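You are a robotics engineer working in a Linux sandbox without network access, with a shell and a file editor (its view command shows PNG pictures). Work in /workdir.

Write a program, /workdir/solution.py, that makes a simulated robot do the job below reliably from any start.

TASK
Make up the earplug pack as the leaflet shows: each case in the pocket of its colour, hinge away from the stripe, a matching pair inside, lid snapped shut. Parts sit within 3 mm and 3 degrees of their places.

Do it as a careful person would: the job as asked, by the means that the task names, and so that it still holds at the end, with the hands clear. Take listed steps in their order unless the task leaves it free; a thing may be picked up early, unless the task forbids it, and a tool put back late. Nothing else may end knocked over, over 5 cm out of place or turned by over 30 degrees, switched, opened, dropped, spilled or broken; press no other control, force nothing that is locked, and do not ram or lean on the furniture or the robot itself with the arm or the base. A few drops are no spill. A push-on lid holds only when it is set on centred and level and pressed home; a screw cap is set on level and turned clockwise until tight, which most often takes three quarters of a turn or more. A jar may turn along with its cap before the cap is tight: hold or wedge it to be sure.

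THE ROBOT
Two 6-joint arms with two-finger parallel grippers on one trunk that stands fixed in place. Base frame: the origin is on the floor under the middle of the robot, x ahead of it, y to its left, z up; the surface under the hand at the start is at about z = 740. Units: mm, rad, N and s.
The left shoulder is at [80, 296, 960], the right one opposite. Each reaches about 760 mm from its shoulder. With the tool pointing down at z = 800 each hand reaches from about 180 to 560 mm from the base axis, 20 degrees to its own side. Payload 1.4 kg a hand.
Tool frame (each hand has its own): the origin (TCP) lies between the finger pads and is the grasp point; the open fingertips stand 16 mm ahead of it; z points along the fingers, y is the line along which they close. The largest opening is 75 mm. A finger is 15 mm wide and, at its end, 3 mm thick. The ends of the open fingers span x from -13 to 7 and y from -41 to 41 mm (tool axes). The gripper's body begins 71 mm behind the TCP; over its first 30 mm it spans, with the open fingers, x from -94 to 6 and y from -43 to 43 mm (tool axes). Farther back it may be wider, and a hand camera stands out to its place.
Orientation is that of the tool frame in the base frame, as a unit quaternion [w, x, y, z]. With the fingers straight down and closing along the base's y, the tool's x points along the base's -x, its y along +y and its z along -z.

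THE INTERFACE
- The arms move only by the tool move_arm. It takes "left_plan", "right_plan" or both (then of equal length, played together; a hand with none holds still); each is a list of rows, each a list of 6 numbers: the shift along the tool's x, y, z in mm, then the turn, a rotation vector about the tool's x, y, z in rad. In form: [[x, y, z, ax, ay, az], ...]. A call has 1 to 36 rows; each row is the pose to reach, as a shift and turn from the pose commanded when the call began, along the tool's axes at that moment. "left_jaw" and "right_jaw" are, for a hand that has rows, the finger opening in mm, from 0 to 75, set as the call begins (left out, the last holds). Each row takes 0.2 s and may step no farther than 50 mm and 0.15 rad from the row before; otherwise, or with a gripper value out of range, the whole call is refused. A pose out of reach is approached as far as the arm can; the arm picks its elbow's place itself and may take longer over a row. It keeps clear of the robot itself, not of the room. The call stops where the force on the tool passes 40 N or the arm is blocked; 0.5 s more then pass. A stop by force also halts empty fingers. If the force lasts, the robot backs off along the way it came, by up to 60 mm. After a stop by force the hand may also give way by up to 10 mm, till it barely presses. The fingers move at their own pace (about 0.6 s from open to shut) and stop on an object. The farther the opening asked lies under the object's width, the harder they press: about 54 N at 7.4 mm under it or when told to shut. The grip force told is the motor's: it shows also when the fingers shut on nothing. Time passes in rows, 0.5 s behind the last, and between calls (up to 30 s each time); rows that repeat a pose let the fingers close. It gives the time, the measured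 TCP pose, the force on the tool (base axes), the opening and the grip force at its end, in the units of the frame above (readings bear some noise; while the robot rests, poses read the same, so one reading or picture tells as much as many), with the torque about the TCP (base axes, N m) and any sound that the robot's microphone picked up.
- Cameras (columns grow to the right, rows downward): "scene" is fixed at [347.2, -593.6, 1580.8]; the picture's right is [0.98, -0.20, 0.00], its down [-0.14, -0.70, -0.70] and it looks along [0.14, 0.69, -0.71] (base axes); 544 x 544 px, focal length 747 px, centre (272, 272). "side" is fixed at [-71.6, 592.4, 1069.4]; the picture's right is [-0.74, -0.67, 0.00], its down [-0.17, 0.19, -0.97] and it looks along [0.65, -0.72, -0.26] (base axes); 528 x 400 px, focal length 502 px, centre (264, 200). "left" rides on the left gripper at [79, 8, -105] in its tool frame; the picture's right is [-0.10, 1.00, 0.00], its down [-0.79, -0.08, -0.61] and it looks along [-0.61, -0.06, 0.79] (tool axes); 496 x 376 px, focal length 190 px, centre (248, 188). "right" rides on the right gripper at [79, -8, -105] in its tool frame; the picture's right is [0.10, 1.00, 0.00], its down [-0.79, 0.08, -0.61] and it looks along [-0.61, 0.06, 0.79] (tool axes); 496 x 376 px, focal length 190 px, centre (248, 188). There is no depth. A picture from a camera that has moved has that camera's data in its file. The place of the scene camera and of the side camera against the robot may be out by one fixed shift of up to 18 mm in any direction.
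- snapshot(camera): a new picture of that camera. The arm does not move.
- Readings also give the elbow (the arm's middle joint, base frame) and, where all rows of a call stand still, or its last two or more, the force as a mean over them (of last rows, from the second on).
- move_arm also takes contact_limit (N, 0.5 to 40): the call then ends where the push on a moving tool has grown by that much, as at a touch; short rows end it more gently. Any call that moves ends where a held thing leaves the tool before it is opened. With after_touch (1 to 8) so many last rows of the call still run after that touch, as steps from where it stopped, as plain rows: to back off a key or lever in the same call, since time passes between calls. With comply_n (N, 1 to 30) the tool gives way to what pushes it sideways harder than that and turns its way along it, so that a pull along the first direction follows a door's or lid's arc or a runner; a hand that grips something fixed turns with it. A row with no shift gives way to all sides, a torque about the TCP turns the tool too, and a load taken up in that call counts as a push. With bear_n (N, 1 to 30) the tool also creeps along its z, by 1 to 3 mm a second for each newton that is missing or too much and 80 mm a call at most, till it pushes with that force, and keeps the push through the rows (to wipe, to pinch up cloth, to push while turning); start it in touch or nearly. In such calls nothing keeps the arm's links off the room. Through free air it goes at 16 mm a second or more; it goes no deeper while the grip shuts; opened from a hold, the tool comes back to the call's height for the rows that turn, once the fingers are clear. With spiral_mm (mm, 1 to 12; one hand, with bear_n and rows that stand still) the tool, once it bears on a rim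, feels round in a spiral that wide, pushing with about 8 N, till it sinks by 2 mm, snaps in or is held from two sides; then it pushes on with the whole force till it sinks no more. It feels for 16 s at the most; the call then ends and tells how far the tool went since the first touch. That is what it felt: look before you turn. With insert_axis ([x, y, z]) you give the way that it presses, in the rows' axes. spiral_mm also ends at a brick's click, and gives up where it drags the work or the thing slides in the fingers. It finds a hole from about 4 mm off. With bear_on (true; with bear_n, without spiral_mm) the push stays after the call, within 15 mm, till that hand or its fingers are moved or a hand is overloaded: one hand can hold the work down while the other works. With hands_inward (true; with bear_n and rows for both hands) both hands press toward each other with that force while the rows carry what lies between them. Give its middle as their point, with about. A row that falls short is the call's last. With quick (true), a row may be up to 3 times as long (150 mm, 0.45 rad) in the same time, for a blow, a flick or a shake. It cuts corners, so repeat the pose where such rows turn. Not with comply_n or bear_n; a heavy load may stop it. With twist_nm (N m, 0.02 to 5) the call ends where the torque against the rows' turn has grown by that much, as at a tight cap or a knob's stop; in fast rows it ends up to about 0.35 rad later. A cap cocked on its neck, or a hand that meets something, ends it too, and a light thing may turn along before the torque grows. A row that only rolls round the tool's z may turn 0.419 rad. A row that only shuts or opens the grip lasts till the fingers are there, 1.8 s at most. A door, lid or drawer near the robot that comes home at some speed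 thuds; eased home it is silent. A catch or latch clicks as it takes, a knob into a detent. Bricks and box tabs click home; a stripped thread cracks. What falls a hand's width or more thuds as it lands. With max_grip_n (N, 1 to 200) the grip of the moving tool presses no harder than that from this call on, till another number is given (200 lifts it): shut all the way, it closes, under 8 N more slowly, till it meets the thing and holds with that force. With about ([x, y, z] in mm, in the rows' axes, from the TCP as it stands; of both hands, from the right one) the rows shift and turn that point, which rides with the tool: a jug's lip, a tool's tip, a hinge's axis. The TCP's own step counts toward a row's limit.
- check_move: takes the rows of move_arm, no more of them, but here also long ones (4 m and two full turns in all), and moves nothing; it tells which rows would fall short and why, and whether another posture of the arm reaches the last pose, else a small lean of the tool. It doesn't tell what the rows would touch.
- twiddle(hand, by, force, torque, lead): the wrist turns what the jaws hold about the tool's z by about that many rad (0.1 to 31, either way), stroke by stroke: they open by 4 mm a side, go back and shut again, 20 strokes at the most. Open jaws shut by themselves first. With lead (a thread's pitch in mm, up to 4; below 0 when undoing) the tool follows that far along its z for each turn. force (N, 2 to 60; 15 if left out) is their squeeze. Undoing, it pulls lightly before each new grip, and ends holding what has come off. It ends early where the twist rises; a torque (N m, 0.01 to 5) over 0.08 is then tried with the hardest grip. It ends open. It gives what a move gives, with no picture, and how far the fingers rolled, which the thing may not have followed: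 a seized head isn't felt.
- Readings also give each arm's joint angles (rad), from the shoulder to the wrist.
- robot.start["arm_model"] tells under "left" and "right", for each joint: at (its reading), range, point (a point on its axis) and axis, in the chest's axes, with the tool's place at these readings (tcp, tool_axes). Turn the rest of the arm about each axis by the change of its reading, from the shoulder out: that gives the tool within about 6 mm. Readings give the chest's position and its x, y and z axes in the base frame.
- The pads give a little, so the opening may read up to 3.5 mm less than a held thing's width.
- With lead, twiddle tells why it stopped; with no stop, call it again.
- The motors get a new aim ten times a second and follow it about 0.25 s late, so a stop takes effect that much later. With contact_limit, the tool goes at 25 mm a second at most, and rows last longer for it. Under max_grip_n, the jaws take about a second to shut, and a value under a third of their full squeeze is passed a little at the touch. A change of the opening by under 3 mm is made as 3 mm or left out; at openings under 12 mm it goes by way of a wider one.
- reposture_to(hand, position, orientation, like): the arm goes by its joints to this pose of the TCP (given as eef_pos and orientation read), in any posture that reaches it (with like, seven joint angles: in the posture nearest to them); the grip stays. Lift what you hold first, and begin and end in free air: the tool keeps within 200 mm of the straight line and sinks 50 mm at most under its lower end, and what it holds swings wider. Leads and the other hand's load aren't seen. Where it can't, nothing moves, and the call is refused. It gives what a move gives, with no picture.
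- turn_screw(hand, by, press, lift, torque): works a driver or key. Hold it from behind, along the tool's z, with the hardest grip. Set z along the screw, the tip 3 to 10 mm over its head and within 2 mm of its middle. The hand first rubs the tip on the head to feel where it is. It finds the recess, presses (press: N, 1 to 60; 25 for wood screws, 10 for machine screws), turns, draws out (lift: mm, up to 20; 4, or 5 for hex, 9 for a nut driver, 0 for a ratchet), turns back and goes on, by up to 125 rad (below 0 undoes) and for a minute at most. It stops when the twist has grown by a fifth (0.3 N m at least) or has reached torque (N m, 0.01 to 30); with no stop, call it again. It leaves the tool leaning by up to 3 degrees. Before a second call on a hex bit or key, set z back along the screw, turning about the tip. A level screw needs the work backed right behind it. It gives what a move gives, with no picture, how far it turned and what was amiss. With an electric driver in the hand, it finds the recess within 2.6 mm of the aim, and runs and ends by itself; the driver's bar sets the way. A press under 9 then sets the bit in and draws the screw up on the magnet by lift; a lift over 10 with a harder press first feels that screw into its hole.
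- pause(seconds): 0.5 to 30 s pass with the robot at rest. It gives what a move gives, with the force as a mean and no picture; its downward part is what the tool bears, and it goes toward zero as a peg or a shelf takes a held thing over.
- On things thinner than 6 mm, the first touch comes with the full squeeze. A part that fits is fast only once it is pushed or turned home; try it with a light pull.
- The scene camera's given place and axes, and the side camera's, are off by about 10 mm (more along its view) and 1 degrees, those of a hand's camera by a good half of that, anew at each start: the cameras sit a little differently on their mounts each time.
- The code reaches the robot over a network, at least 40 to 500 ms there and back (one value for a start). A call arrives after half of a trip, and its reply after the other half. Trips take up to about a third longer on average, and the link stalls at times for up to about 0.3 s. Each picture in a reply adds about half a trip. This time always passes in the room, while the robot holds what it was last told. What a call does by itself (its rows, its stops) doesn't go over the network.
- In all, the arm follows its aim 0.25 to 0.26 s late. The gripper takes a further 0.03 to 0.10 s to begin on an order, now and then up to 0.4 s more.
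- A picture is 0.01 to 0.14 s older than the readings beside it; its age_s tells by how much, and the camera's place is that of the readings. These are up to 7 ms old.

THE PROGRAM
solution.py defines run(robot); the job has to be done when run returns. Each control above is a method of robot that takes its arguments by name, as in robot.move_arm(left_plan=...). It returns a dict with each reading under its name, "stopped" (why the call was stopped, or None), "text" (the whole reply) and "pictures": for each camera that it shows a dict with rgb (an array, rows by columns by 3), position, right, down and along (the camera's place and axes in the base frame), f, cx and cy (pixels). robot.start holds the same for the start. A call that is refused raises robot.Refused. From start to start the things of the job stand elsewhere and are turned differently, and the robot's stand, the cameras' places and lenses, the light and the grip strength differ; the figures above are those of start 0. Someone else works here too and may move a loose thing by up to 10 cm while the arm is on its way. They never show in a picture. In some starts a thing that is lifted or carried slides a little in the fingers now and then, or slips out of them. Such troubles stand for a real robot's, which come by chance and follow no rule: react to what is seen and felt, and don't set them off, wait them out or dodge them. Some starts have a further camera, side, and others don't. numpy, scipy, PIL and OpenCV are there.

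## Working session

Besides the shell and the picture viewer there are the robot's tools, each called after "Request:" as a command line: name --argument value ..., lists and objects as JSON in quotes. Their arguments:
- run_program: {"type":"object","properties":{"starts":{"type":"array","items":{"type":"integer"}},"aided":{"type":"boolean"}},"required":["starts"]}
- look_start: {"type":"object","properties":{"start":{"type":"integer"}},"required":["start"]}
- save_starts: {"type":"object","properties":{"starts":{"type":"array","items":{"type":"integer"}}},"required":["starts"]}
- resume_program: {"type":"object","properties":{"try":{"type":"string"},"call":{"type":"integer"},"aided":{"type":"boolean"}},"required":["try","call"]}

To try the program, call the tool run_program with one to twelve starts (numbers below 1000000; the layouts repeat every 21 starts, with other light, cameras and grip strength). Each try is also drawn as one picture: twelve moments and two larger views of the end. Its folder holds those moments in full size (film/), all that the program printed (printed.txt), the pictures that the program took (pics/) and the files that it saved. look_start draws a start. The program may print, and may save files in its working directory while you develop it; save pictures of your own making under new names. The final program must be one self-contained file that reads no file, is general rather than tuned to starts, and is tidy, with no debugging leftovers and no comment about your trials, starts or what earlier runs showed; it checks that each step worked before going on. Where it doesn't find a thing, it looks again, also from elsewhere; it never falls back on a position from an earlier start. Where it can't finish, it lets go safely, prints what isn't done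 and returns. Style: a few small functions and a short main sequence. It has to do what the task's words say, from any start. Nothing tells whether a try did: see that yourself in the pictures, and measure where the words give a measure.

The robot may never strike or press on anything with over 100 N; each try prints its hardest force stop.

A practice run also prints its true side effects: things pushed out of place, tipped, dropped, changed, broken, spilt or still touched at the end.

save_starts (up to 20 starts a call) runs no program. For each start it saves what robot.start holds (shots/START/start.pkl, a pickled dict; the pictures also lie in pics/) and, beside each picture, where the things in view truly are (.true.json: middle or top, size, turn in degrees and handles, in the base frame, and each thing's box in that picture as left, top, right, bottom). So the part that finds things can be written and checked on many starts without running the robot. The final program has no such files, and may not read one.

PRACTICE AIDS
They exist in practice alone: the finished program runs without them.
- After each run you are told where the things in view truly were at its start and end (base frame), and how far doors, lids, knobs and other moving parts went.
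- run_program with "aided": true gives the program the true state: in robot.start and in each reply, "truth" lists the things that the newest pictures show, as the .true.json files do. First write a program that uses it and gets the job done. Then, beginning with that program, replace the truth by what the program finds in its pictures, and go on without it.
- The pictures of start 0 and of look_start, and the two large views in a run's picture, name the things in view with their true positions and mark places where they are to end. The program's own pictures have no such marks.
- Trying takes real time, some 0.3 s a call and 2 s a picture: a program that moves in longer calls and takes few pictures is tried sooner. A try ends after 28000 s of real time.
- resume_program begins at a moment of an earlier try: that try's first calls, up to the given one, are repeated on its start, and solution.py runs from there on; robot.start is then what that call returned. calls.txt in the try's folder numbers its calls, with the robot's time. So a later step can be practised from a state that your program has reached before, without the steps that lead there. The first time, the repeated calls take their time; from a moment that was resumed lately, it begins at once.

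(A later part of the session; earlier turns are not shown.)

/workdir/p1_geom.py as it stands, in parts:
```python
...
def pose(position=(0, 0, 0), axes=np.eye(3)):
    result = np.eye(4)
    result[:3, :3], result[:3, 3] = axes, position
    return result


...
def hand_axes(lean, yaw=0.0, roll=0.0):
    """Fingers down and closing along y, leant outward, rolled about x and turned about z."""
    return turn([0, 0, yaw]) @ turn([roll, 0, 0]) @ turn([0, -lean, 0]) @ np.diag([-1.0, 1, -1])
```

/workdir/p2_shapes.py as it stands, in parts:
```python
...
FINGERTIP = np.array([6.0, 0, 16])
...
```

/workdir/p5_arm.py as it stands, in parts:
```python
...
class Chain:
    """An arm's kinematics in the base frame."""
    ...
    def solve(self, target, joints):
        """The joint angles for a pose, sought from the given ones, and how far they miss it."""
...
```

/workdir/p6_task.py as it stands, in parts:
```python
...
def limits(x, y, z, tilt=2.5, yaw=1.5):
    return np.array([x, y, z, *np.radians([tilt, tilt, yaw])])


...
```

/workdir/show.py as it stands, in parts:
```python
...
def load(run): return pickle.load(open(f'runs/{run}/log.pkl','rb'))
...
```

```bash
cd /workdir && cat p5_arm.py
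```

```text
# ---------------------------------------------------------------- the arms

JOINTS = [0, 1, 3, 4, 5, 6]
# How far each joint trails its command, when turning backward and forward.
FRICTION = np.array([(6.5, 29, 17, 16, 11, 11), (6.5, 25, 15, 15, 13, 12)]) * 1e-3
SCATTER = 2.2e-3  # how far from its goal a joint that has moved comes to rest
STRAIGHTEST_ELBOW = 0.62


class Trouble(Exception):
    """A step did not work out."""


def difference(target, frame):
    """The shift and the rotation vector that lead from a frame to a target."""
    return np.append(target[:3, 3] - frame[:3, 3], turn_vector(target[:3, :3] @ frame[:3, :3].T))


def moved_by(frame, change):
    return pose(frame[:3, 3] + change[:3], turn(change[3:]) @ frame[:3, :3])


class Chain:
    """An arm's kinematics in the base frame."""

    def __init__(self, model, chest):
        self.home, self.limits = np.array(model["at"])[JOINTS], np.array(model["range"])[JOINTS]
        self.limits[2, 0] = 0.3
        self.points = np.array(model["point"])[JOINTS] + chest
        self.axes = np.array(model["axis"])[JOINTS]
        self.axes /= np.linalg.norm(self.axes, axis=1, keepdims=True)
        self.end = pose(np.add(model["tcp"], chest), Rotation.from_matrix(np.transpose(model["tool_axes"])).as_matrix())

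    def tool(self, joints):
        return self.tool_and_slopes(joints)[0]

    def tool_and_slopes(self, joints):
        frame, axes, points = np.eye(4), [], []
        for axis, point, rotation in zip(self.axes, self.points, turn(self.axes * (joints - self.home)[:, None])):
            axes.append(frame[:3, :3] @ axis), points.append(apply(frame, point))
            frame = frame @ pose(point - rotation @ point, rotation)
        tool = frame @ self.end
        return tool, np.hstack([np.cross(axes, tool[:3, 3] - points), axes]).T

    def solve(self, target, joints):
        """The joint angles for a pose, sought from the given ones, and how far they miss it."""
        weights = np.array([1, 1, 1, 200, 200, 200.0])
        for _ in range(30):
            tool, slopes = self.tool_and_slopes(joints)
            miss, slopes = difference(target, tool) * weights, slopes * weights[:, None]
            if np.linalg.norm(miss) < 0.02:
                break
            step = np.linalg.solve(slopes.T @ slopes + 4 * np.eye(6), slopes.T @ miss)
            joints = np.clip(joints + step * min(1, 0.4 / np.abs(step).max()), *self.limits.T)
        return joints, np.linalg.norm(miss)


class Arm:
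    """One arm, steered by where its fingertips truly are on the board.

    A Kalman filter learns the errors of the joint readings and of the board's pose from each
    picture of the hand's camera."""

    def __init__(self, robot, side, scene):
        self.robot, self.side, self.scene, self.reading = robot, side, scene, robot.start
        self.friction, self.parked = FRICTION.copy(), False
        self.sign = 1 if side == "left" else -1
        self.chain = Chain(robot.start["arm_model"][side], robot.start["chest position"])
        self.aim = self.chain.tool(self.joints)
        self.mount = inverse(self.aim) @ View(robot.start["pictures"][side]).camera
        self.board, self.errors, self.residue = np.eye(4), np.zeros(12), np.zeros(6)
        self.doubt = np.diag(np.array([0.015, 0.02, 0.02, 0.05, 0.05, 0.05, 30, 30, 8, 0.015, 0.015, 0.06]) ** 2)

    @property
    def joints(self):
        return np.array(self.reading[self.side + "_joint angles"])[JOINTS]

    @property
    def opening(self):
        return self.reading[self.side + "_gripper_width"]

    @property
    def tips(self):
        """The frame between the fingertips' lowest corners, on the board."""
        return moved_by(self.tips_for(self.joints, self.errors), self.residue)

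    def tips_for(self, joints, errors):
        return inverse(self.board @ step_pose(errors[6:])) @ self.chain.tool(joints + errors[:6]) @ pose(FINGERTIP)

    def joints_for(self, tips, near):
        tool = self.board @ step_pose(self.errors[6:]) @ moved_by(tips, -self.residue) @ pose(-FINGERTIP)
        joints, miss = self.chain.solve(tool, near + self.errors[:6])
        return joints - self.errors[:6], miss

    def slopes(self, joints):
        """How the fingertips' frame shifts and turns with each joint."""
        here = self.tips_for(joints, self.errors)
        return np.column_stack([difference(self.tips_for(joints + nudge, self.errors), here) for nudge in np.eye(6) * 1e-4]) * 1e4

    def reaches(self, tips):
        joints, miss = self.joints_for(tips, np.array([0, 0.6, 1.5, 0.7, 1.57, 0]))
        room = np.minimum(joints - self.chain.limits[:, 0], self.chain.limits[:, 1] - joints)
        return miss < 0.5 and room.min() > 0.05 and joints[2] > STRAIGHTEST_ELBOW

    def play(self, commands, opening=None, **options):
        """Sends rows of joint commands, as the poses that they stand for."""
        poses = [self.chain.tool(np.clip(command, *self.chain.limits.T)) for command in commands]
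        steps = [inverse(self.aim) @ target for target in poses]
        options[self.side + "_plan"] = [[*step[:3, 3], *turn_vector(step)] for step in steps]
        if opening is not None:
            options[self.side + "_jaw"] = float(np.clip(opening, 0, 75))
        self.reading, self.parked = self.robot.move_arm(**options), False
        self.aim = self.chain.tool(self.joints) if self.reading["stopped"] else poses[-1]
        if self.reading["stopped"]:
            raise Trouble(f"the {self.side} arm stopped: {self.reading['stopped']}")

    def follow(self, path, touching=False, **options):
        """Runs along joint angles, leading each moving joint by what friction holds it back."""
        path = np.vstack([self.joints, path])
        ways = np.clip(np.diff(path, axis=0) / 0.0003, -1, 1)
        lead = ways * np.where(ways > 0, self.friction[1], self.friction[0])
        rows = path[1:] + lead
        self.play([path[0] + 0.8 * lead[0], *rows, rows[-1], rows[-1], path[-1]], **options)
        short = np.clip((path[-1] - self.joints) * ways[-1], -0.008, 0.008) * (np.abs(ways[-1]) == 1) * (not touching)
        self.friction[(ways[-1] > 0) * 1, np.arange(6)] += 0.35 * short
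        self.friction = np.clip(self.friction, 0.6 * FRICTION, 1.5 * FRICTION)

    def go(self, target, pace=20.0, **options):
        """Takes the fingertips to a pose along a straight line, at about pace mm a row."""
        start, joints, path = self.tips, self.joints, []
        change = difference(target, start)
        count = int(np.clip(max(np.linalg.norm(change[:3]) / pace, np.linalg.norm(change[3:]) / 0.05) + 1, 2, 32))
        for share in (1 - np.cos(np.linspace(0, np.pi, count + 1)[1:])) / 2:
            joints, miss = self.joints_for(moved_by(start, change * share), joints)
            path.append(joints)
        if miss > 3:
            raise Trouble(f"the {self.side} arm can't reach there")
        self.follow(path, **options)

    def nudge(self, change, tolerance, rows=2, **options):
        """Makes a small change of pose with just those joints whose scatter is worth it."""
        slopes, wanted = self.slopes(self.joints) / tolerance[:, None], change / tolerance
        choices = []
        for used in product((0, 1), repeat=6):
            part = slopes * used
            step = np.linalg.solve(part.T @ part + 400 * np.eye(6), part.T @ wanted)
            choices.append((np.sum((wanted - part @ step) ** 2) + np.sum((SCATTER * part) ** 2), step))
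        step = min(choices, key=lambda choice: choice[0])[1]
        self.follow(self.joints + np.outer(np.arange(1, rows + 1) / rows, step), **options)

    def set_fingers(self, opening, rows=3, **options):
        self.play([self.joints] * rows, opening, **options)

    def snapshot(self):
        return View(self.robot.snapshot(camera=self.side)["pictures"][self.side])

    def camera_for(self, errors):
        return self.tips_for(self.joints, errors) @ pose(-FINGERTIP) @ self.mount

    def look(self, view=None):
        """Takes a picture and finds the hand's place from it. Gives it, placed on the board."""
        view = view or self.snapshot()
        hide_hand(view, self.mount, self.opening)
        view.camera = self.camera_for(self.errors)
        steps = [inverse(view.camera) @ self.camera_for(self.errors + nudge) for nudge in np.eye(12) * 1e-4]
        slopes = np.array([[*step[:3, 3], *turn_vector(step)] for step in steps]).T * 1e4
        passing = slopes[:, :6] @ slopes[:, :6].T * 1.2e-3 ** 2 + np.diag([0.4, 0.4, 0.4, 0.002, 0.002, 0.002]) ** 2
        root = np.linalg.cholesky(slopes @ self.doubt @ slopes.T + passing)
        doubt = 3 * np.linalg.norm(root * np.array([1.5, 1.5, 0.5, 190, 190, 100])[:, None]) / np.sqrt(2)
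        numbers, share, remaining = fit_camera(with_things_hidden(view, self.scene.things), self.scene.tray, root, doubt)
        if share < 0.55:
            raise Trouble(f"the {self.side} camera doesn't find the board")
        self.scene.tray = self.scene.tray @ tray_step(numbers[6:])
        numbers, remaining = numbers[:6], remaining[:6, :6]
        gain = self.doubt @ slopes.T @ np.linalg.inv(root).T
        self.errors = self.errors + gain @ numbers
        self.doubt = self.doubt - gain @ (np.eye(6) - remaining) @ gain.T + np.diag([4e-4] * 6 + [0.1] * 3 + [0] * 3) ** 2
        view.camera = view.camera @ step_pose(root @ numbers)
        self.residue = difference(view.camera @ inverse(self.mount) @ pose(FINGERTIP), self.tips_for(self.joints, self.errors))
        return view
```

```bash
cd /workdir && cat p6_task.py hooks.py show.py dev.py
```

```text
# ---------------------------------------------------------------- picking and placing

TRAVEL = 50.0  # the fingertips' height on the way
GRIP_POINT = {"case": (-3.0, 0, 4.5), "plug": (-5.0, 0, -2.3)}
READY_OPENING = {"case": 47.0, "plug": 21.0}
WIDTH = {"case": 34.5, "plug": 11.0}
SQUEEZE = {"case": 15.0, "plug": 10.0}
PLUG_SLOTS = (6.7, -6.7)
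DROP = {"case": 0.0, "plug": 5.5}


def limits(x, y, z, tilt=2.5, yaw=1.5):
    return np.array([x, y, z, *np.radians([tilt, tilt, yaw])])


def at_height(frame, z):
    return shifted(frame, [0, 0, z - frame[2, 3]])


def travel(arm, target, height=TRAVEL, **options):
    """Rises, then goes over to a pose above the target."""
    if arm.tips[2, 3] < height - 8:
        arm.go(at_height(arm.tips, height), pace=12)
    arm.go(at_height(target, height), **options)


def settle(arm, measure, tolerance, tries=6):
    """Corrects the hand until measure() gives a change within the tolerance."""
    for attempt in range(tries):
        change = measure()
        if np.all(np.abs(change) < tolerance * (1 + 0.15 * attempt)):
            return
        arm.nudge(change, tolerance)


def calibrate(arm):
    """Finds the camera's place on the hand and the board's place before the robot."""
    arm.go(pose((480, 130 * arm.sign, 900), hand_axes(np.radians(10))), opening=45)
    shots = [(arm.snapshot(), arm.opening)]
    arm.set_fingers(75)
    view = arm.snapshot()
    arm.mount, share = fit_mount(arm.mount, shots + [(view, arm.opening)])
    view.camera = arm.camera_for(arm.errors)
    hide_hand(view, arm.mount, arm.opening)
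    arm.board = rough_board_pose(view)
    return arm.look(view)


def park(arm):
    if not arm.parked:
        if arm.tips[2, 3] < TRAVEL - 8:
            arm.go(at_height(arm.tips, TRAVEL), pace=12)
        arm.go(inverse(arm.board) @ pose((340, 330 * arm.sign, 930), hand_axes(np.radians(10))), pace=25)
        arm.parked = True


def survey(arm):
    scene = arm.scene
    views = [calibrate(arm)]
    arm.go(pose((-10, 140 * arm.sign, 120), hand_axes(np.radians(12))))
    views.append(arm.look())
    scene.pocket_ys.update({stripe_colour(view, y): y for view in views for y in POCKET_YS})
    for kind, colour in product(("case", "plug"), COLOURS):
        scene.things += [thing for thing, _ in spot_things(views[1], kind, colour) if thing.pose[1, 3] * arm.sign > 0]
    park(arm)


def pick(arm, thing, grip):
    travel(arm, thing.pose @ grip, opening=READY_OPENING[thing.kind])

    def measure():
        thing.pose = fit_lying(arm.look(), thing)[0].pose
        return difference(thing.pose @ grip, arm.tips)

    measure()
    arm.go(shifted(thing.pose @ grip, [0, 0, 1]), pace=10)
    settle(arm, measure, limits(2.5, 1, 1, yaw=2.5))
    offset = inverse(thing.pose) @ arm.tips
    held = inverse(pose(offset[:3, 3] * [1, 0, 1], hand_axes(np.arctan2(offset[0, 2], -offset[2, 2]))))
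    arm.set_fingers(0, rows=6, max_grip_n=SQUEEZE[thing.kind])
    return held


def put(arm, thing, gripped, goal):
    travel(arm, goal() @ inverse(gripped))
    held = gripped

    def measure(lift):
        nonlocal held
        thing.pose = arm.tips @ held
        view = arm.look()
        thing.pose = fit_thing([view], replace(thing, pose=arm.tips @ gripped), [0.15, 0.3, 1.0, 0.003, 0.02, 0.02, 0.005])[0].pose
        held = inverse(arm.tips) @ thing.pose
        return difference(shifted(goal(), [0, 0, lift]) @ inverse(held), arm.tips)

    measure(0)
    arm.go(shifted(goal(), [0, 0, 9]) @ inverse(held), pace=10)
    if thing.kind == "case":
        settle(arm, lambda: measure(7), limits(0.8, 0.8, 2))
        arm.nudge(difference(goal() @ inverse(held), arm.tips), limits(0.7, 0.7, 1.5), rows=3, touching=True)
        measure(0)
    else:
        settle(arm, lambda: measure(DROP["plug"]), limits(1.2, 0.7, 1))
    arm.set_fingers(arm.opening + (8 if thing.kind == "case" else 4))
    thing.pose = goal()
    views = [arm.look()]
    arm.go(at_height(arm.tips, TRAVEL), pace=10)
    views.append(arm.look())
    thing.pose = fit_thing(views, thing, [3, 3, 2, 0.05, 0.05, 0.1, 0.005])[0].pose


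def plan(arms, thing, goal):
    """An arm, a grip and a target: the goal if one arm can bring the thing there, else a spot between."""
    spot = flat_pose(-55, 0, rest_height(thing.kind, -55, 0))
    arms = sorted(arms, key=lambda arm: -arm.sign * (thing.pose[1, 3] + goal[1, 3]))
    for target, lean, arm in product((goal, spot), (25, 30, 35), arms):
        grip = pose(GRIP_POINT[thing.kind], hand_axes(np.radians(lean)))
        if all(arm.reaches(at_height(place @ grip, z)) for place in (target, thing.pose) for z in (5, TRAVEL)):
            return arm, grip, target
    raise Trouble(f"no arm reaches the {thing}")


def bring(arms, thing, goal):
    for _ in range(2):
        final = goal()
        arm, grip, target = plan(arms, thing, final)
        for other in arms:
            if other is not arm:
                park(other)
        put(arm, thing, pick(arm, thing, grip), goal if target is final else lambda: target)
        if target is final:
            return


def run(robot):
    import os
    DROP["plug"] = {"5": 5.5, "0": 3.0, "4": 0.5}[os.getcwd().split("start")[-1]]
    scene = Scene()
    arms = [Arm(robot, "left", scene), Arm(robot, "right", scene)]
    for arm in arms:
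        survey(arm)
    for colour in COLOURS:
        bring(arms, scene.find("case", colour)[0], lambda: scene.pocket(colour))
    checkpoint(arms)
    for colour in COLOURS:
        for plug, slot in zip(scene.find("plug", colour), PLUG_SLOTS):
            bring(arms, plug, lambda: scene.pocket(colour) @ pose((0, slot, CASE_FLOOR + PLUG_RADIUS)))
    for arm in arms:
        park(arm)
    checkpoint(arms)


# ---------------------------------------------------------------- development hooks
import pickle, time, traceback, os
np.set_printoptions(precision=1, suppress=True, linewidth=220)
_LOG, _F, _T = [], open("log.txt", "w"), {"n": 0, "truth": None, "calls": 0}
def note(*a): print(*a, file=_F, flush=True)
def _ps(T):
    return f"({T[0,3]:.1f},{T[1,3]:.1f},{T[2,3]:.1f}|r{np.degrees(np.arcsin(T[2,1])):.1f} p{np.degrees(np.arctan2(-T[2,0],abs(T[2,2]))):.1f} y{np.degrees(yaw_of(T)):.1f})"
def _d(e): return f"{e[:3]}{np.degrees(e[3:])}"
_play = Arm.play
def play(self, commands, opening=None, **o):
    q0, t0 = self.joints, self.tips
    try: _play(self, commands, opening, **o)
    finally:
        _T["calls"] += 1; r = self.reading
        _LOG.append(dict(side=self.side, q0=q0, q=self.joints, cmd=np.array(commands), tips=self.tips, n=_T["calls"], f=r[self.side + "_force"], m=r[self.side + "_wrist_torque"], w=self.opening, text=r["text"][-300:]))
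        extra = {k: v for k, v in r.items() if not k.startswith(("left", "right", "chest")) and k not in ("text", "pictures", "clock", "truth", "arm_model") and v}
        note(f" {_T['calls']:3d} {self.side[0]} {len(commands)}r {_ps(self.tips)} dq{((commands[-1]-q0)*1e3).round().astype(int)} miss{((commands[-1]-self.joints)*1e3).round().astype(int)} w{self.opening:.1f} F{np.array(r[self.side+'_force']).round().astype(int)}", extra or "")
Arm.play = play
def snapshot(self):
    r = self.robot.snapshot(camera=self.side); _T["truth"] = r.get("truth"); _T["calls"] += 1
    v = View(r["pictures"][self.side]); v.n = _T["calls"]; return v
Arm.snapshot = snapshot
_fc = fit_camera
def fit_camera(view, tray, root, doubt):
    out = _fc(view, tray, root, doubt); _T["cam"] = f"sh {out[1]:.2f} chi {np.linalg.norm(out[0][:6]):.1f} tray{tray[:2,3]}"; return out
_look = Arm.look
def look(self, *a, **k):
    before = self.tips
    try: v = _look(self, *a, **k)
    except Trouble: note("     look failed", _T.get("cam")); raise
    note(f" {_T['calls']:3d} look {_ps(self.tips)} jump{(self.tips-before)[:3,3]} {_T['cam']}")
    _LOG.append(dict(look=_T["calls"], side=self.side, camera=v.camera, mount=self.mount, w=self.opening, q=self.joints, tips=self.tips, truth=_T["truth"], clutter=[(t.kind, t.colour, t.pose, t.lid) for t in self.scene.things], tray=self.scene.tray))
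    return v
Arm.look = look
_ft = fit_thing
def _true(t):
    T = [u for u in (_T["truth"] or {}) if isinstance(u, dict) and u["name"].endswith(t.kind)] if not isinstance(_T["truth"], dict) else []
    B = [u for u in (_T["truth"] or []) if u["name"] == "earplug board"]
    if B: _T["board"] = np.array(B[0]["centre"])
    if not T or "board" not in _T: return ""
    u = min(T, key=lambda u: np.linalg.norm(u["centre"] - _T["board"] - t.pose[:3, 3]))
    return f"TRUE {u['centre'] - _T['board'] - [0, 0, 5.2 * (t.kind == 'case')]} t{u['tilt']} y{u['yaw'] + 90:.0f}"
def fit_thing(views, thing, spread, search=0):
    t, share = _ft(views, thing, spread, search); view = views[-1]
    if not _T.get("quiet"):
        note(f"       {t} {_ps(t.pose)} d{(t.pose-thing.pose)[:3,3]} lid {np.degrees(t.lid):.0f} sh {share:.2f} ov {overlap(view, t):.2f}", _true(t))
        _LOG.append(dict(fit=getattr(view, "n", 0), camera=view.camera, thing=(t.kind, t.colour, t.pose, t.lid), was=thing.pose))
    return t, share
_st = spot_things
def spot_things(*a):
    _T["quiet"] = True; out = _st(*a); _T["quiet"] = False
    for t, m in out: note(f"       spot {t} {_ps(t.pose)} {m:.2f}")
    return out
def _trace(name):
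    f = globals().get(name)
    def g(*a, **k):
        note(name.upper(), *[getattr(x, "side", None) or (_ps(x) if isinstance(x, np.ndarray) and x.shape == (4, 4) else str(x)) for x in a if isinstance(x, (Arm, Thing, str, np.ndarray))])
        try: return f(*a, **k)
        except Trouble as e: note("TROUBLE in", name, e); raise
    if f: globals()[name] = g
for _n in "pick put park survey locate search shut_lid inspect".split(): _trace(_n)
def checkpoint(arms):
    state = [{k: v for k, v in vars(a).items() if k not in ("robot", "scene", "chain")} for a in arms]
    sc = arms[0].scene
    pickle.dump((state, [vars(a.chain) for a in arms], [vars(t) for t in sc.things], sc.pocket_ys, sc.tray), open(f"state{_T['calls']}.pkl", "wb"))
    note("CHECKPOINT", _T["calls"])
def restore(robot, path):
    state, chains, things, ys, tray = pickle.load(open(path, "rb"))
    scene = Scene([Thing(**t) for t in things], ys, tray); arms = []
    for s, c in zip(state, chains):
        a = Arm.__new__(Arm); vars(a).update(s); a.robot, a.scene, a.chain = robot, scene, Chain.__new__(Chain); vars(a.chain).update(c); arms.append(a)
    return arms
_run = run
def run(robot):
    try: _run(robot)
    except Exception: note(traceback.format_exc()); print(traceback.format_exc()[-600:])
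    finally: pickle.dump(_LOG, open("log.pkl", "wb"))
from dev import *
def load(run): return pickle.load(open(f'runs/{run}/log.pkl','rb'))
def getview(run,n,L=None):
    L=L or load(run);d=[d for d in L if d.get('look')==n][0]
    k=[int(l.split()[0]) for l in open(f'runs/{run}/calls.txt') if 'snapshot' in l];fs=sorted((f for f in glob.glob(f'runs/{run}/pics/*.png') if '/000_' not in f),key=lambda f:int(f.split('/')[-1].split('_')[0]));f=fs[k.index(n)];j=json.load(open(f[:-4]+'.json'))
    j=j.get('camera',j);j['rgb']=cv2.imread(f)[:,:,::-1]
    v=View(j);v.camera=d['camera'];hide_hand(v,d['mount'],d['w']);return v,d
def crop(run,n,half=(62,50),s=4,things=None,over=True,g=.7):
    L=load(run);v,d=getview(run,n,L)
    T=things or [Thing(*e['thing']) for e in L if e.get('fit')==n][-1:]
    O=[body_outline(v,apply(inverse(v.camera)@t.pose,t.corners()),t.parts(),t.colour+' tint',CASE_LINES if t.kind=='case' else []) for t in T]
    c=v.pixels(T[0].pose[:3,3]+[10*(T[0].kind=='case'),0,10*(T[0].kind=='case')] if T else d['tips'][:3,3])
    c=np.clip(c,half,np.array([496,376])-half).astype(int)
    im=draw(v,O if over else [],s=s,g=g)[s*(c[1]-half[1]):s*(c[1]+half[1]),s*(c[0]-half[0]):s*(c[0]+half[0])].copy()
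    cv2.putText(im,str(n),(3,14),0,.5,(255,255,255));return im
if __name__=='__main__':
    a=sys.argv;o={k:eval(v) for k,v in (x.split('=') for x in a[3:])};n=o.pop('n',3)
    cv2.imwrite('v/a.png',grid([crop(a[1],int(k),**o) for k in a[2].split(',')],n))
import pickle,json,glob,time,os,sys
for _f in ('p1_geom','p2_shapes','p3_view','p4_find'): exec(compile(open(f'/workdir/{_f}.py').read(),_f+'.py','exec'))
from mont import up,gam,grid,scatter
np.set_printoptions(precision=2,suppress=True,linewidth=200)
def qm(q): return Rotation.from_quat([q[1],q[2],q[3],q[0]]).as_matrix()
def handpics(run):
    L=pickle.load(open(f'runs/{run}/log.pkl','rb'))
    return [dict(tag=d['tag'],side=c,pic=p,read=pose(*d['read']),jaw=d['jaw'],q=d['q'],run=run) for d in L[1:] for c,p in d.get('pictures',{}).items() if c in('left','right') and 'read' in d]
def startpics(i):
    s=pickle.load(open(f'shots/{i}/start.pkl','rb'))
    return [dict(tag='s',side=c,pic=s['pictures'][c],read=pose(s[c+'_eef_pos'],qm(s[c+'_orientation'])),jaw=s[c+'_gripper_width'],run=i) for c in('left','right')]
def boardy(i):
    ys=[t['centre'][1] for f in glob.glob(f'shots/{i%21}/pics/*.true.json') for t in json.load(open(f))['things'] if t['name']=='tinted case']
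    return (min(ys)+max(ys))/2
def draw(view,outs,s=2,g=0.7,meas=3):
    im=gam(up(view.rgb[:,:,::-1].astype(np.uint8),s),g).copy()
    for o in outs:
        if len(o.pixels)==0: continue
        gap,tr=find_edges(view,o.pixels,o.normals,o.inside,meas)
        for p,n,d,t in zip(o.pixels,o.normals,gap,tr):
            c=(0,255,0) if t>0.3 and abs(d)<1 else (0,0,255) if t>0.3 else (255,0,255)
            a=((p+0.5)*s-0.5)
            if s>=4: cv2.circle(im,tuple(np.round(a).astype(int).tolist()),1,c,-1)
            else: im[int(np.clip(round(a[1]),0,im.shape[0]-1)),int(np.clip(round(a[0]),0,im.shape[1]-1))]=c
    return im
def ortho(view,xr,yr,z,s):
    X,Y=np.meshgrid(np.arange(xr[1],xr[0],-1/s),np.arange(yr[1],yr[0],-1/s),indexing='ij')
    return sample(view.rgb,view.pixels(np.stack([X,Y,0*X+z],-1)),cv2.INTER_CUBIC).clip(0,255)
def rect(x0,x1,y0,y1,z,n=(1,1)):
    c=np.array([[x0,y0,z],[x0,y1,z],[x1,y1,z],[x1,y0,z]],float)
    return np.vstack([np.linspace(c[i],c[(i+1)%4],n[i%2],endpoint=False) for i in range(4)])
def rrect(hx,hy,r,z,n=4):
    out=[]
    for k,(sx,sy) in enumerate([(-1,-1),(-1,1),(1,1),(1,-1)]):
        a=np.radians(270-90*k-np.linspace(0,90,n))
        out.append(np.c_[sx*(hx-r)+r*np.cos(a),sy*(hy-r)+r*np.sin(a),np.full(n,z)])
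    return np.vstack(out)
def ba(items,g0,gs,iters=(3,2,2,2),names=None):
    """items: list of dict(models=[(view,corners(x,g),outline(c))], x, spread)"""
    g=np.array(g0,float);gs=np.array(gs,float);G=len(g)
    for reach in iters:
        lin=[]
        for it in items:
            A=[];B=[];D=[];T=[]
            for v,cor,ol in it['models']:
                o=ol(cor(it['x'],g))
                if len(o.pixels)<4: continue
                d,t=find_edges(v,o.pixels,o.normals,o.inside,reach)
                sp=np.array(it['spread'],float)
                A.append(np.array([((o.place(cor(it['x']+e,g))-o.pixels)*o.normals).sum(1) for e in np.diag(sp*.01)]).reshape(len(sp),len(d)).T/(sp*.01))
                B.append(np.array([((o.place(cor(it['x'],g+e))-o.pixels)*o.normals).sum(1) for e in np.diag(gs*.01)]).T/(gs*.01))
                D.append(d);T.append(t)
            lin.append((np.vstack(A),np.vstack(B),np.concatenate(D),np.concatenate(T)) if D else None)
        dg=np.zeros(G);dx=[np.zeros(len(it['x'])) for it in items]
        for wid in (4,2,1,1):
            S=np.diag(gs**-2.);r=-(g-g0)/gs**2;keep=[];res=[]
            for it,l,x in zip(items,lin,dx):
                if l is None: keep.append(None);continue
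                A,B,d,t=l;m=d-A@x-B@dg;w=t/(1+(m/(.5*wid))**2)**2;sp=np.array(it['spread'],float)
                Hi=np.linalg.inv(A.T*w@A+np.diag(sp**-2.));C=A.T*w@B;b=A.T*w@d-it['x']/sp**2
                S+=B.T*w@B-C.T@Hi@C;r+=B.T*w@d-C.T@Hi@b;keep.append((Hi,C,b));res.append(m[t>.3])
            dg=np.linalg.solve(S,r);dx=[k[0]@(k[2]-k[1]@dg) if k else x for k,x in zip(keep,dx)]
        g+=dg
        for it,x in zip(items,dx): it['x']=it['x']+x
    res=np.concatenate(res);sd=np.sqrt(np.diag(np.linalg.inv(S)))
    print('median |res|',np.median(abs(res)),'inl',np.mean(abs(res)<1),len(res))
    print(' '.join(f'{n}={a:.2f}({b:.2f})' for n,a,b in zip(names or range(G),g,sd)))
    return g
```

View /workdir/start0/pics/000_scene.png

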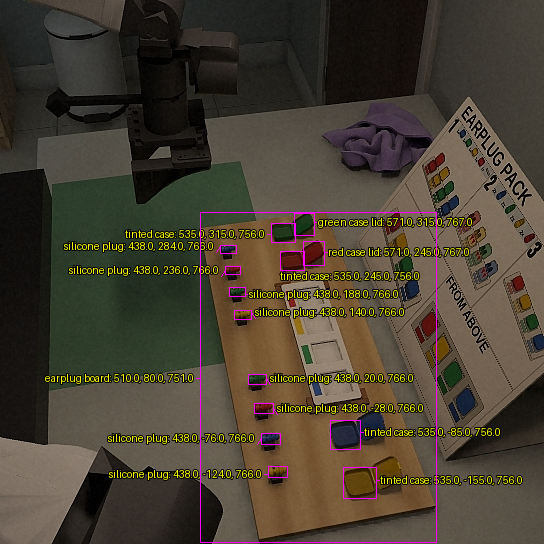

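```bash
cd /workdir && ls runs runs/010_start5 runs/010_start4 && sed -n 1,90p runs/010_start5/log.txt | cut -c1-190
```

```text
runs:
003_start1
004_start0
005_start0
005_start2
006_start0
006_start3
007_start0
007_start18
008_start5
009_start0
009_start5
010_start0
010_start4
010_start5

runs/010_start4:
calls.txt
film
film.png
log.pkl
log.txt
pics
printed.txt
solution.py
state140.pkl

runs/010_start5:
calls.txt
film
film.png
log.pkl
log.txt
pics
printed.txt
solution.py
state109.pkl
state339.pkl
SURVEY left
   1 l 15r (479.6,129.4,899.0|r0.1 p9.8 y0.0) dq[-130  570 -550 -184   75 -126] miss[-1 -5  5 -4  0 -1] w45.0 F[-1  0  0] 
   3 l 3r (479.1,128.2,899.0|r-0.0 p9.7 y-0.1) dq[0 0 0 0 0 0] miss[-2  0  0  0  2 -1] w75.0 F[1 1 1] 
   4 look (-32.1,98.7,148.5|r2.9 p10.5 y-4.9) jump[ -2.8 -13.2   0.6] sh 0.90 chi 1.2 tray[0. 0.]
   5 l 7r (-9.9,142.4,118.0|r0.2 p11.9 y0.3) dq[-117  -35  175 -184  -43  -25] miss[ 4 -1 -6  4 -4 -1] w75.0 F[-1  0 -1] 
   6 look (-12.9,145.2,117.2|r0.4 p11.8 y0.6) jump[-3.   2.8 -0.8] sh 0.88 chi 2.4 tray[-0.2 -0. ]
       spot red case (25.2,165.4,0.0|r-0.0 p-0.0 y-0.9) 0.89
       spot green case (25.2,235.1,-0.0|r-0.0 p-0.0 y-0.4) 0.78
       spot blue case (24.6,-164.2,-0.0|r0.0 p-0.0 y-0.4) 0.68
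       spot red plug (-71.6,156.0,14.5|r0.0 p0.0 y2.0) 0.81
       spot yellow plug (-72.0,59.7,14.5|r0.0 p0.0 y3.9) 0.80
       spot yellow plug (77.6,-250.5,5.7|r-0.0 p0.0 y-33.1) 0.61
       spot green plug (-71.7,107.6,14.5|r0.0 p0.0 y3.1) 0.76
       spot green plug (-70.4,-67.7,5.7|r0.0 p0.0 y-5.6) 0.70
       spot blue plug (-71.4,204.3,14.5|r0.0 p-0.0 y-1.7) 0.77
PARK left
   7 l 14r (-147.4,326.3,182.1|r0.1 p10.4 y-6.0) dq[-442 -598  631   -3 -115 -545] miss[-2 12 -1 -3  0 -2] w75.0 F[0 0 2] 
SURVEY right
   8 r 13r (478.5,-128.2,903.1|r0.1 p10.1 y-0.1) dq[-238  397 -453 -107   61 -228] miss[-4  6  1 -6  0 -7] w45.0 F[-2 -1 -1] 
  10 r 3r (478.5,-128.2,903.1|r0.1 p10.1 y-0.1) dq[0 0 0 0 0 0] miss[0 0 0 0 0 0] w75.0 F[-3 -2 -2] 
  11 look (-32.6,-157.3,151.8|r-0.7 p10.9 y1.1) jump[-4.6  7.5 -0.2] sh 0.90 chi 0.6 tray[-0.2 -0. ]
  12 r 7r (-10.2,-138.8,116.7|r-0.1 p11.6 y-0.1) dq[ 12 121 -88 -53   2  32] miss[ -2 -12   9  -4   1  -3] w75.0 F[4 0 1] 
  13 look (-8.3,-141.5,117.4|r-0.1 p11.7 y-0.3) jump[ 2.  -2.6  0.7] sh 0.89 chi 2.1 tray[-0.2 -0.1]
       spot red case (24.9,164.4,-0.0|r0.0 p0.0 y0.0) 0.85
       spot yellow case (24.9,-235.4,-0.0|r0.0 p-0.0 y0.4) 0.92
       spot blue case (25.0,-164.7,0.0|r-0.0 p-0.0 y-0.3) 0.82
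       spot red plug (-71.8,-107.8,14.5|r-0.0 p0.0 y-1.6) 0.80
       spot yellow plug (-72.4,-203.8,14.5|r-0.0 p0.0 y-1.0) 0.87
       spot yellow plug (-71.8,61.5,14.5|r-0.0 p-0.0 y-16.5) 0.86
       spot green plug (-72.0,-59.7,14.5|r-0.0 p0.0 y-4.0) 0.73
       spot blue plug (-72.1,-156.4,14.5|r-0.0 p0.0 y3.9) 0.77
PARK right
  14 r 16r (-157.0,-374.5,178.7|r-0.1 p10.2 y3.0) dq[-533 -760  910 -128 -111 -580] miss[  3   8 -11   6   0   3] w75.0 F[-3  2 -2] 
PARK right
PICK left red case (-3.0,0.0,4.5|r0.0 p25.0 y-0.0)
  15 l 18r (23.8,165.1,51.1|r-0.1 p25.1 y-0.8) dq[ 399  576 -262 -566  143  462] miss[ 1 -3 10 -5  1 -2] w47.0 F[1 0 0] 
  16 look (24.1,164.0,50.8|r0.0 p25.0 y-1.0) jump[ 0.3 -1.  -0.3] sh 0.96 chi 0.8 tray[-0.2 -0.1]
       red case (25.3,165.3,0.0|r-0.0 p-0.0 y-0.8) d[ 0.1 -0.   0. ] lid 147 sh 0.87 ov 0.91 TRUE [ 25.  165.   -0.2] t0 y0
  17 l 9r (20.4,164.9,5.4|r0.1 p24.7 y-1.0) dq[  -2   79   60 -138    0    1] miss[-2  2 -3 -4  0  1] w47.0 F[-2  0  0] 
  18 look (20.7,165.1,5.4|r0.1 p24.7 y-0.9) jump[ 0.4  0.1 -0. ] sh 0.93 chi 0.5 tray[-0. -0.]
       red case (24.9,165.9,-0.0|r-0.0 p-0.0 y-1.2) d[-0.4  0.6 -0. ] lid 147 sh 0.87 ov 0.90 TRUE [ 25.  165.   -0.2] t0 y0
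  19 l 6r (20.9,166.0,5.4|r0.1 p24.7 y-0.8) dq[0 0 0 0 0 0] miss[2 0 0 0 0 0] w34.2 F[ 0 -1  0] 
PUT left red case (-1.5,0.0,6.7|r0.0 p-24.7 y-0.0)
  20 l 8r (19.5,165.4,47.6|r0.1 p24.4 y-0.9) dq[  0 -84 -48 133   0   0] miss[-2 -4 -1  0  0  0] w34.2 F[-2  1 -1] 
  21 l 9r (29.7,79.6,49.5|r-0.1 p24.5 y-0.2) dq[ 161  135 -255  134   71  164] miss[-5 -4  5 -4  3 -2] w34.2 F[1 0 1] 
  22 look (30.2,79.9,49.7|r-0.0 p24.6 y-0.3) jump[0.5 0.3 0.2] sh 0.96 chi 0.7 tray[-0.2  0.1]
       red case (34.4,79.9,44.3|r-0.0 p0.3 y-0.2) d[ 0. -0.  0.] lid 147 sh 0.85 ov 0.84 TRUE [35.  80.  43.8] t0 y0
  23 l 8r (32.0,80.9,18.7|r-0.2 p25.0 y-0.1) dq[  -4   44   55 -104    2   -2] miss[-1 -2  7 -2  2 -2] w34.2 F[-3  1 -1] 
  24 look (31.7,80.0,18.5|r-0.1 p25.0 y-0.3) jump[-0.3 -0.9 -0.1] sh 0.93 chi 1.5 tray[-0.   0.1]
       red case (35.9,80.0,13.0|r-0.1 p-0.0 y-0.3) d[-0.   0.  -0.1] lid 147 sh 0.75 ov 0.79 TRUE [36.  80.  12.8] t1 y0
  25 l 6r (31.2,82.3,17.2|r0.5 p24.8 y-0.1) dq[ 0  7  0  0 11 -5] miss[ 0  4  1 -4  1 -3] w34.2 F[-8  3  1] 
  26 look (31.8,81.9,17.8|r0.4 p24.9 y-0.1) jump[ 0.6 -0.4  0.6] sh 0.93 chi 1.2 tray[0.1 0.2]
       red case (36.0,81.9,12.5|r0.4 p-0.1 y0.0) d[ 0. -0.  0.] lid 147 sh 0.72 ov 0.79 TRUE [36.  82.  12.8] t0 y0
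  27 l 7r (35.9,79.6,13.9|r0.1 p25.7 y-0.6) dq[  0  19   0 -11   0  -8] miss[-1  7  2 14  2 -1] w34.2 F[-5  1  2] 
  28 look (35.8,80.6,13.2|r0.3 p25.6 y-0.5) jump[-0.1  1.1 -0.8] sh 0.95 chi 1.0 tray[0.1 0.3]
       red case (40.0,80.6,7.7|r0.3 p-0.7 y-0.4) d[ 0.   0.  -0.1] lid 147 sh 0.75 ov 0.76 TRUE [40.  81.   7.8] t1 y-1
  29 l 3r (36.0,80.6,13.6|r0.3 p25.6 y-0.5) dq[0 0 0 0 0 0] miss[ 0  0  2 -2  0  0] w42.2 F[-2  0 -1] 
  30 look (35.5,80.8,13.1|r0.4 p25.5 y-0.5) jump[-0.5  0.2 -0.6] sh 0.94 chi 1.2 tray[0.1 0.3]
  31 l 8r (35.9,80.7,48.2|r0.5 p25.1 y-0.5) dq[  0 -58 -48 107   0   0] miss[  0 -11  15 -10   0   0] w42.2 F[ 2 -2 -1] 
  32 look (35.9,80.7,48.1|r0.5 p25.1 y-0.5) jump[ 0. -0. -0.] sh 0.95 chi 0.9 tray[0.2 0.3]
       red case (40.4,80.8,-0.1|r0.3 p-8.3 y-1.0) d[ 5.2 -1.9 -3.6] lid 147 sh 0.47 ov 0.69 TRUE [39.  81.   6.8] t4 y-1
PARK left
  33 l 18r (-146.9,327.8,181.5|r0.4 p10.7 y-6.0) dq[-571 -705  509  435 -215 -627] miss[ 1 16 -8  6 -3  1] w42.2 F[-2  0 -1] 
PICK right yellow case (-3.0,0.0,4.5|r0.0 p35.0 y-0.0)
  34 r 18r (20.8,-235.5,47.7|r-0.1 p34.6 y0.5) dq[ 368  465  -14 -881  151  378] miss[-1 -6  2 -5 -1  1] w47.0 F[2 0 0] 
  35 look (20.7,-234.3,47.3|r0.3 p34.3 y0.7) jump[-0.2  1.2 -0.4] sh 0.97 chi 1.1 tray[0.3 0.2]
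       yellow case (25.6,-234.7,0.0|r-0.0 p-0.0 y0.4) d[0.6 0.8 0. ] lid 147 sh 0.86 ov 0.89 TRUE [  25.  -235.    -0.2] t0 y0
  36 r 9r (23.2,-236.0,6.2|r-0.1 p35.1 y0.3) dq[   3   98   39 -146   11    3] miss[ 2  2  0  1 -2  2] w47.0 F[0 0 1] 
  37 look (23.0,-235.0,6.5|r-0.1 p35.1 y0.3) jump[-0.2  1.   0.2] sh 0.82 chi 1.3 tray[0.3 0.2]
       yellow case (25.1,-234.9,-0.0|r-0.0 p-0.0 y0.2) d[-0.4 -0.2 -0. ] lid 147 sh 0.87 ov 0.89 TRUE [  25.  -235.    -0.2] t0 y0
  38 r 6r (22.7,-234.5,5.3|r0.3 p35.4 y-0.2) dq[  0   0  11 -13   0   7] miss[ 0  0  2  1  0 -4] w47.0 F[2 0 1] 
  39 look (22.5,-234.6,5.2|r0.2 p35.3 y-0.1) jump[-0.2 -0.1 -0.1] sh 0.88 chi 1.0 tray[0.2 0.1]
       yellow case (25.1,-235.1,-0.0|r-0.0 p-0.0 y0.3) d[-0.  -0.2 -0. ] lid 147 sh 0.92 ov 0.88 TRUE [  25.  -235.    -0.2] t0 y0
  40 r 6r (22.5,-234.6,5.2|r0.2 p35.3 y-0.1) dq[0 0 0 0 0 0] miss[0 0 0 0 0 0] w34.2 F[0 0 0] 
PUT right yellow case (0.9,0.0,5.7|r0.0 p-35.3 y-0.0)
  41 r 8r (20.9,-235.0,48.7|r0.2 p34.9 y-0.2) dq[  -1 -105  -36  141    0   -1] miss[ 0 -2  1 -7  1 -1] w34.2 F[1 1 0] 
  42 r 18r (34.8,27.0,51.7|r0.0 p35.1 y-0.2) dq[  477   590 -1125   636   256   416] miss[  4 -18  44 -28   3   1] w34.2 F[-2 -1  0] 
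  43 look (37.0,24.8,50.4|r-0.4 p35.2 y-0.4) jump[ 2.1 -2.2 -1.3] sh 0.95 chi 1.6 tray[ 0.1 -0. ]
       yellow case (39.5,24.8,45.3|r-0.4 p0.1 y-0.2) d[0.  0.  0.1] lid 147 sh 0.98 ov 0.83 TRUE [39.  25.  45.8] t1 y0
  44 r 8r (33.0,27.5,20.7|r0.2 p35.3 y-0.4) dq[   8    5  122 -129   -1    9] miss[ 1  4  5 -8  1 -2] w34.2 F[-2 -2  1] 
  45 look (33.9,26.4,20.8|r0.1 p35.3 y-0.5) jump[ 0.9 -1.1  0.1] sh 0.95 chi 1.7 tray[ 0.2 -0. ]
       yellow case (36.5,26.4,15.7|r0.1 p0.1 y-0.4) d[ 0.  -0.   0.1] lid 147 sh 0.92 ov 0.80 TRUE [36.  26.  15.8] t0 y0
  46 r 6r (35.8,28.8,20.0|r1.0 p35.5 y-0.4) dq[  0   9   0  -5 -10   0] miss[ 2  9 -6 14  0  0] w34.2 F[0 1 0] 
  47 look (34.9,29.6,19.6|r1.0 p35.5 y-0.2) jump[-0.9  0.8 -0.4] sh 0.92 chi 0.7 tray[0.2 0.1]
       yellow case (37.5,29.7,14.5|r0.9 p-0.1 y-0.2) d[ 0.  -0.   0.1] lid 147 sh 0.85 ov 0.81 TRUE [37.  30.  14.8] t1 y0
  48 r 6r (31.2,24.8,11.8|r0.3 p34.6 y-0.4) dq[ 0  0 11  0  0  0] miss[  2   1 -16   7   0   0] w34.2 F[ 0  0 -2] 
  49 look (30.8,25.9,11.4|r0.3 p34.6 y-0.3) jump[-0.4  1.  -0.4] sh 0.86 chi 1.5 tray[0.3 0.1]
       yellow case (33.3,25.9,6.3|r0.3 p1.4 y-0.2) d[ 0.  -0.   0.1] lid 147 sh 0.88 ov 0.74 TRUE [33.  26.   6.8] t1 y0
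  50 r 6r (31.2,26.1,11.6|r0.3 p34.7 y-0.2) dq[  0   0 -10   0   0  -5] miss[  0   0 -10   2   0  -3] w34.2 F[5 5 0] 
  51 look (31.0,25.8,11.6|r0.2 p34.6 y-0.2) jump[-0.2 -0.3  0. ] sh 0.87 chi 1.0 tray[ 0.3 -0.1]
```

```bash
cd /workdir && cat > t10.py <<'E'
from dev import *
exec(open('p5_arm.py').read())
s=pickle.load(open('shots/0/start.pkl','rb'))
print({k:np.round(v,2).tolist() for k,v in s['arm_model']['left'].items() if k in('range','point','tcp','at')})
ch=Chain(s['arm_model']['left'],s['chest position'])
def sol(p,L,Y,R):
    T=pose(p,hand_axes(*np.radians([L,Y,R])))@pose(-FINGERTIP)
    q,m=ch.solve(T,np.array([0,0.6,1.5,0.7,1.57,0]))
    room=np.minimum(q-ch.limits[:,0],ch.limits[:,1]-q)
    return q,m,room.min()
for y in (162,57,2,-25):
  print('pocket y',y)
  for R in (0,-20,-35,-45):
    print('  R',R,end=': ')
    for L in (5,10,15,20,25,30,35,40):
        q,m,r=sol((510+78,y+10,751+10),L,0,R)
        print(f'L{L}:'+(f'{q[2]:.2f}/{r:.2f}' if m<.5 else '---------'),end=' ')
    print()
print(sol((588,12,761),20,0,-45))
print([np.round(pickle.load(open(f'shots/{i}/start.pkl','rb'))['chest position'],0).tolist() for i in range(0,40,4)])
E
python t10.py; tail -40 runs/010_start5/log.txt | cut -c1-170 | grep -v "^ *[0-9]* [lr] " | tail -12
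```

```text
{'at': [0.21, 0.13, 0.0, 1.75, 1.26, 1.58, 0.2], 'range': [[-2.58, 3.02], [-1.54, 2.06], [0.0, 0.0], [0.03, 3.05], [-1.54, 1.54], [0.03, 3.11], [-2.06, 2.06]], 'point': [[60.0, 300.0, -40.9], [79.6, 295.9, 0.0], [79.6, 295.9, 0.0], [112.7, 288.9, 261.8], [358.9, 237.1, 244.4], [397.9, 228.9, 170.5], [359.4, 237.4, 135.1]], 'tcp': [316.1, 239.0, 3.9]}
pocket y 162
  R 0: L5:--------- L10:--------- L15:0.57/0.27 L20:0.91/0.61 L25:1.14/0.84 L30:1.32/1.02 L35:1.47/1.17 L40:1.60/1.23 
  R -20: L5:--------- L10:0.37/0.07 L15:0.85/0.55 L20:1.10/0.80 L25:1.29/0.99 L30:1.45/1.15 L35:1.58/1.21 L40:1.70/1.24 
  R -35: L5:--------- L10:0.57/0.27 L15:0.93/0.63 L20:1.17/0.87 L25:1.35/1.01 L30:1.50/1.04 L35:1.64/1.08 L40:1.75/1.13 
  R -45: L5:--------- L10:0.59/0.29 L15:0.96/0.66 L20:1.19/0.80 L25:1.37/0.84 L30:1.52/0.88 L35:1.65/0.92 L40:1.76/0.97 
pocket y 57
  R 0: L5:--------- L10:--------- L15:--------- L20:--------- L25:0.70/0.40 L30:0.97/0.67 L35:1.16/0.86 L40:1.32/1.02 
  R -20: L5:--------- L10:--------- L15:0.53/0.23 L20:0.89/0.59 L25:1.11/0.81 L30:1.28/0.98 L35:1.42/1.12 L40:1.54/1.16 
  R -35: L5:--------- L10:0.39/0.09 L15:0.86/0.56 L20:1.09/0.79 L25:1.27/0.97 L30:1.42/1.08 L35:1.55/1.12 L40:1.66/1.15 
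  R -45: L5:--------- L10:0.65/0.35 L15:0.97/0.67 L20:1.18/0.88 L25:1.35/0.96 L30:1.49/1.02 L35:1.61/1.09 L40:1.70/1.08 
pocket y 2
  R 0: L5:--------- L10:--------- L15:--------- L20:--------- L25:--------- L30:0.56/0.26 L35:0.88/0.58 L40:1.08/0.78 
  R -20: L5:--------- L10:--------- L15:--------- L20:0.60/0.30 L25:0.91/0.61 L30:1.11/0.81 L35:1.26/0.96 L40:1.39/1.09 
  R -35: L5:--------- L10:--------- L15:0.67/0.37 L20:0.96/0.66 L25:1.16/0.86 L30:1.31/1.01 L35:1.44/1.07 L40:1.54/1.10 
  R -45: L5:--------- L10:0.46/0.16 L15:0.87/0.57 L20:1.09/0.79 L25:1.26/0.96 L30:1.40/1.01 L35:1.52/1.04 L40:1.61/1.07 
pocket y -25
  R 0: L5:--------- L10:--------- L15:--------- L20:--------- L25:--------- L30:--------- L35:0.64/0.34 L40:0.91/0.61 
  R -20: L5:--------- L10:--------- L15:--------- L20:--------- L25:0.75/0.45 L30:0.99/0.69 L35:1.16/0.86 L40:1.29/0.99 
  R -35: L5:--------- L10:--------- L15:0.49/0.19 L20:0.86/0.56 L25:1.07/0.77 L30:1.23/0.93 L35:1.37/1.03 L40:1.47/1.06 
  R -45: L5:--------- L10:--------- L15:0.78/0.48 L20:1.03/0.73 L25:1.20/0.90 L30:1.34/0.98 L35:1.46/1.01 L40:1.55/1.04 
(array([0.29, 1.17, 1.09, 0.21, 1.  , 0.64]), np.float64(0.003362248090491663), np.float64(0.7944346272284757))
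[[0.0, 0.0, 960.0], [0.0, 0.0, 960.0], [-0.0, -0.0, 960.0], [0.0, -0.0, 960.0], [-0.0, 0.0, 960.0], [0.0, 0.0, 960.0], [-0.0, 0.0, 960.0], [0.0, -0.0, 960.0], [0.0, 0.0, 960.0], [-0.0, -0.0, 960.0]]
 329 look (27.3,-86.3,16.7|r0.5 p25.7 y-0.0) jump[ 0.3 -0.5  0.1] sh 0.89 chi 0.6 tray[1.2 0.5]
       blue plug (37.4,-86.3,19.9|r0.5 p-1.2 y-0.1) d[-0.   0.   0.2] lid 147 sh 0.22 ov 0.22 TRUE [ 37. -86.  20.] t2 y0
 331 look (27.3,-86.3,16.7|r0.6 p26.0 y-0.0) jump[-0.1  0.4  0.2] sh 0.93 chi 0.5 tray[1.2 0.5]
       blue plug (37.4,-86.3,19.8|r0.6 p-1.5 y-0.1) d[-0.   0.   0.1] lid 147 sh 0.05 ov 0.26 TRUE [ 37. -86.  20.] t2 y0
 333 look (27.2,-86.3,16.7|r0.7 p26.3 y-0.0) jump[-0.   0.  -0.5] sh 0.91 chi 0.2 tray[1.2 0.5]
       blue plug (37.4,-86.4,19.9|r0.7 p-1.8 y-0.0) d[-0.   0.   0.1] lid 147 sh 0.16 ov 0.27 TRUE [ 37. -86.  20.] t2 y0
 336 look (27.2,-87.6,17.3|r0.4 p26.6 y-0.1) jump[ 0.7 -1.1  0.4] sh 0.90 chi 1.4 tray[1.3 0.5]
 338 look (26.9,-87.8,44.5|r0.3 p26.4 y-0.1) jump[-0.7  0.5 -0.9] sh 0.92 chi 1.0 tray[1.2 0.5]
       blue plug (38.7,-89.6,12.2|r0.0 p0.4 y4.8) d[ 2.4 -0.9  1.6] lid 147 sh 0.34 ov 0.27 TRUE [ 37. -91.  12.] t90 y264
PARK left
PARK right
CHECKPOINT 339
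```

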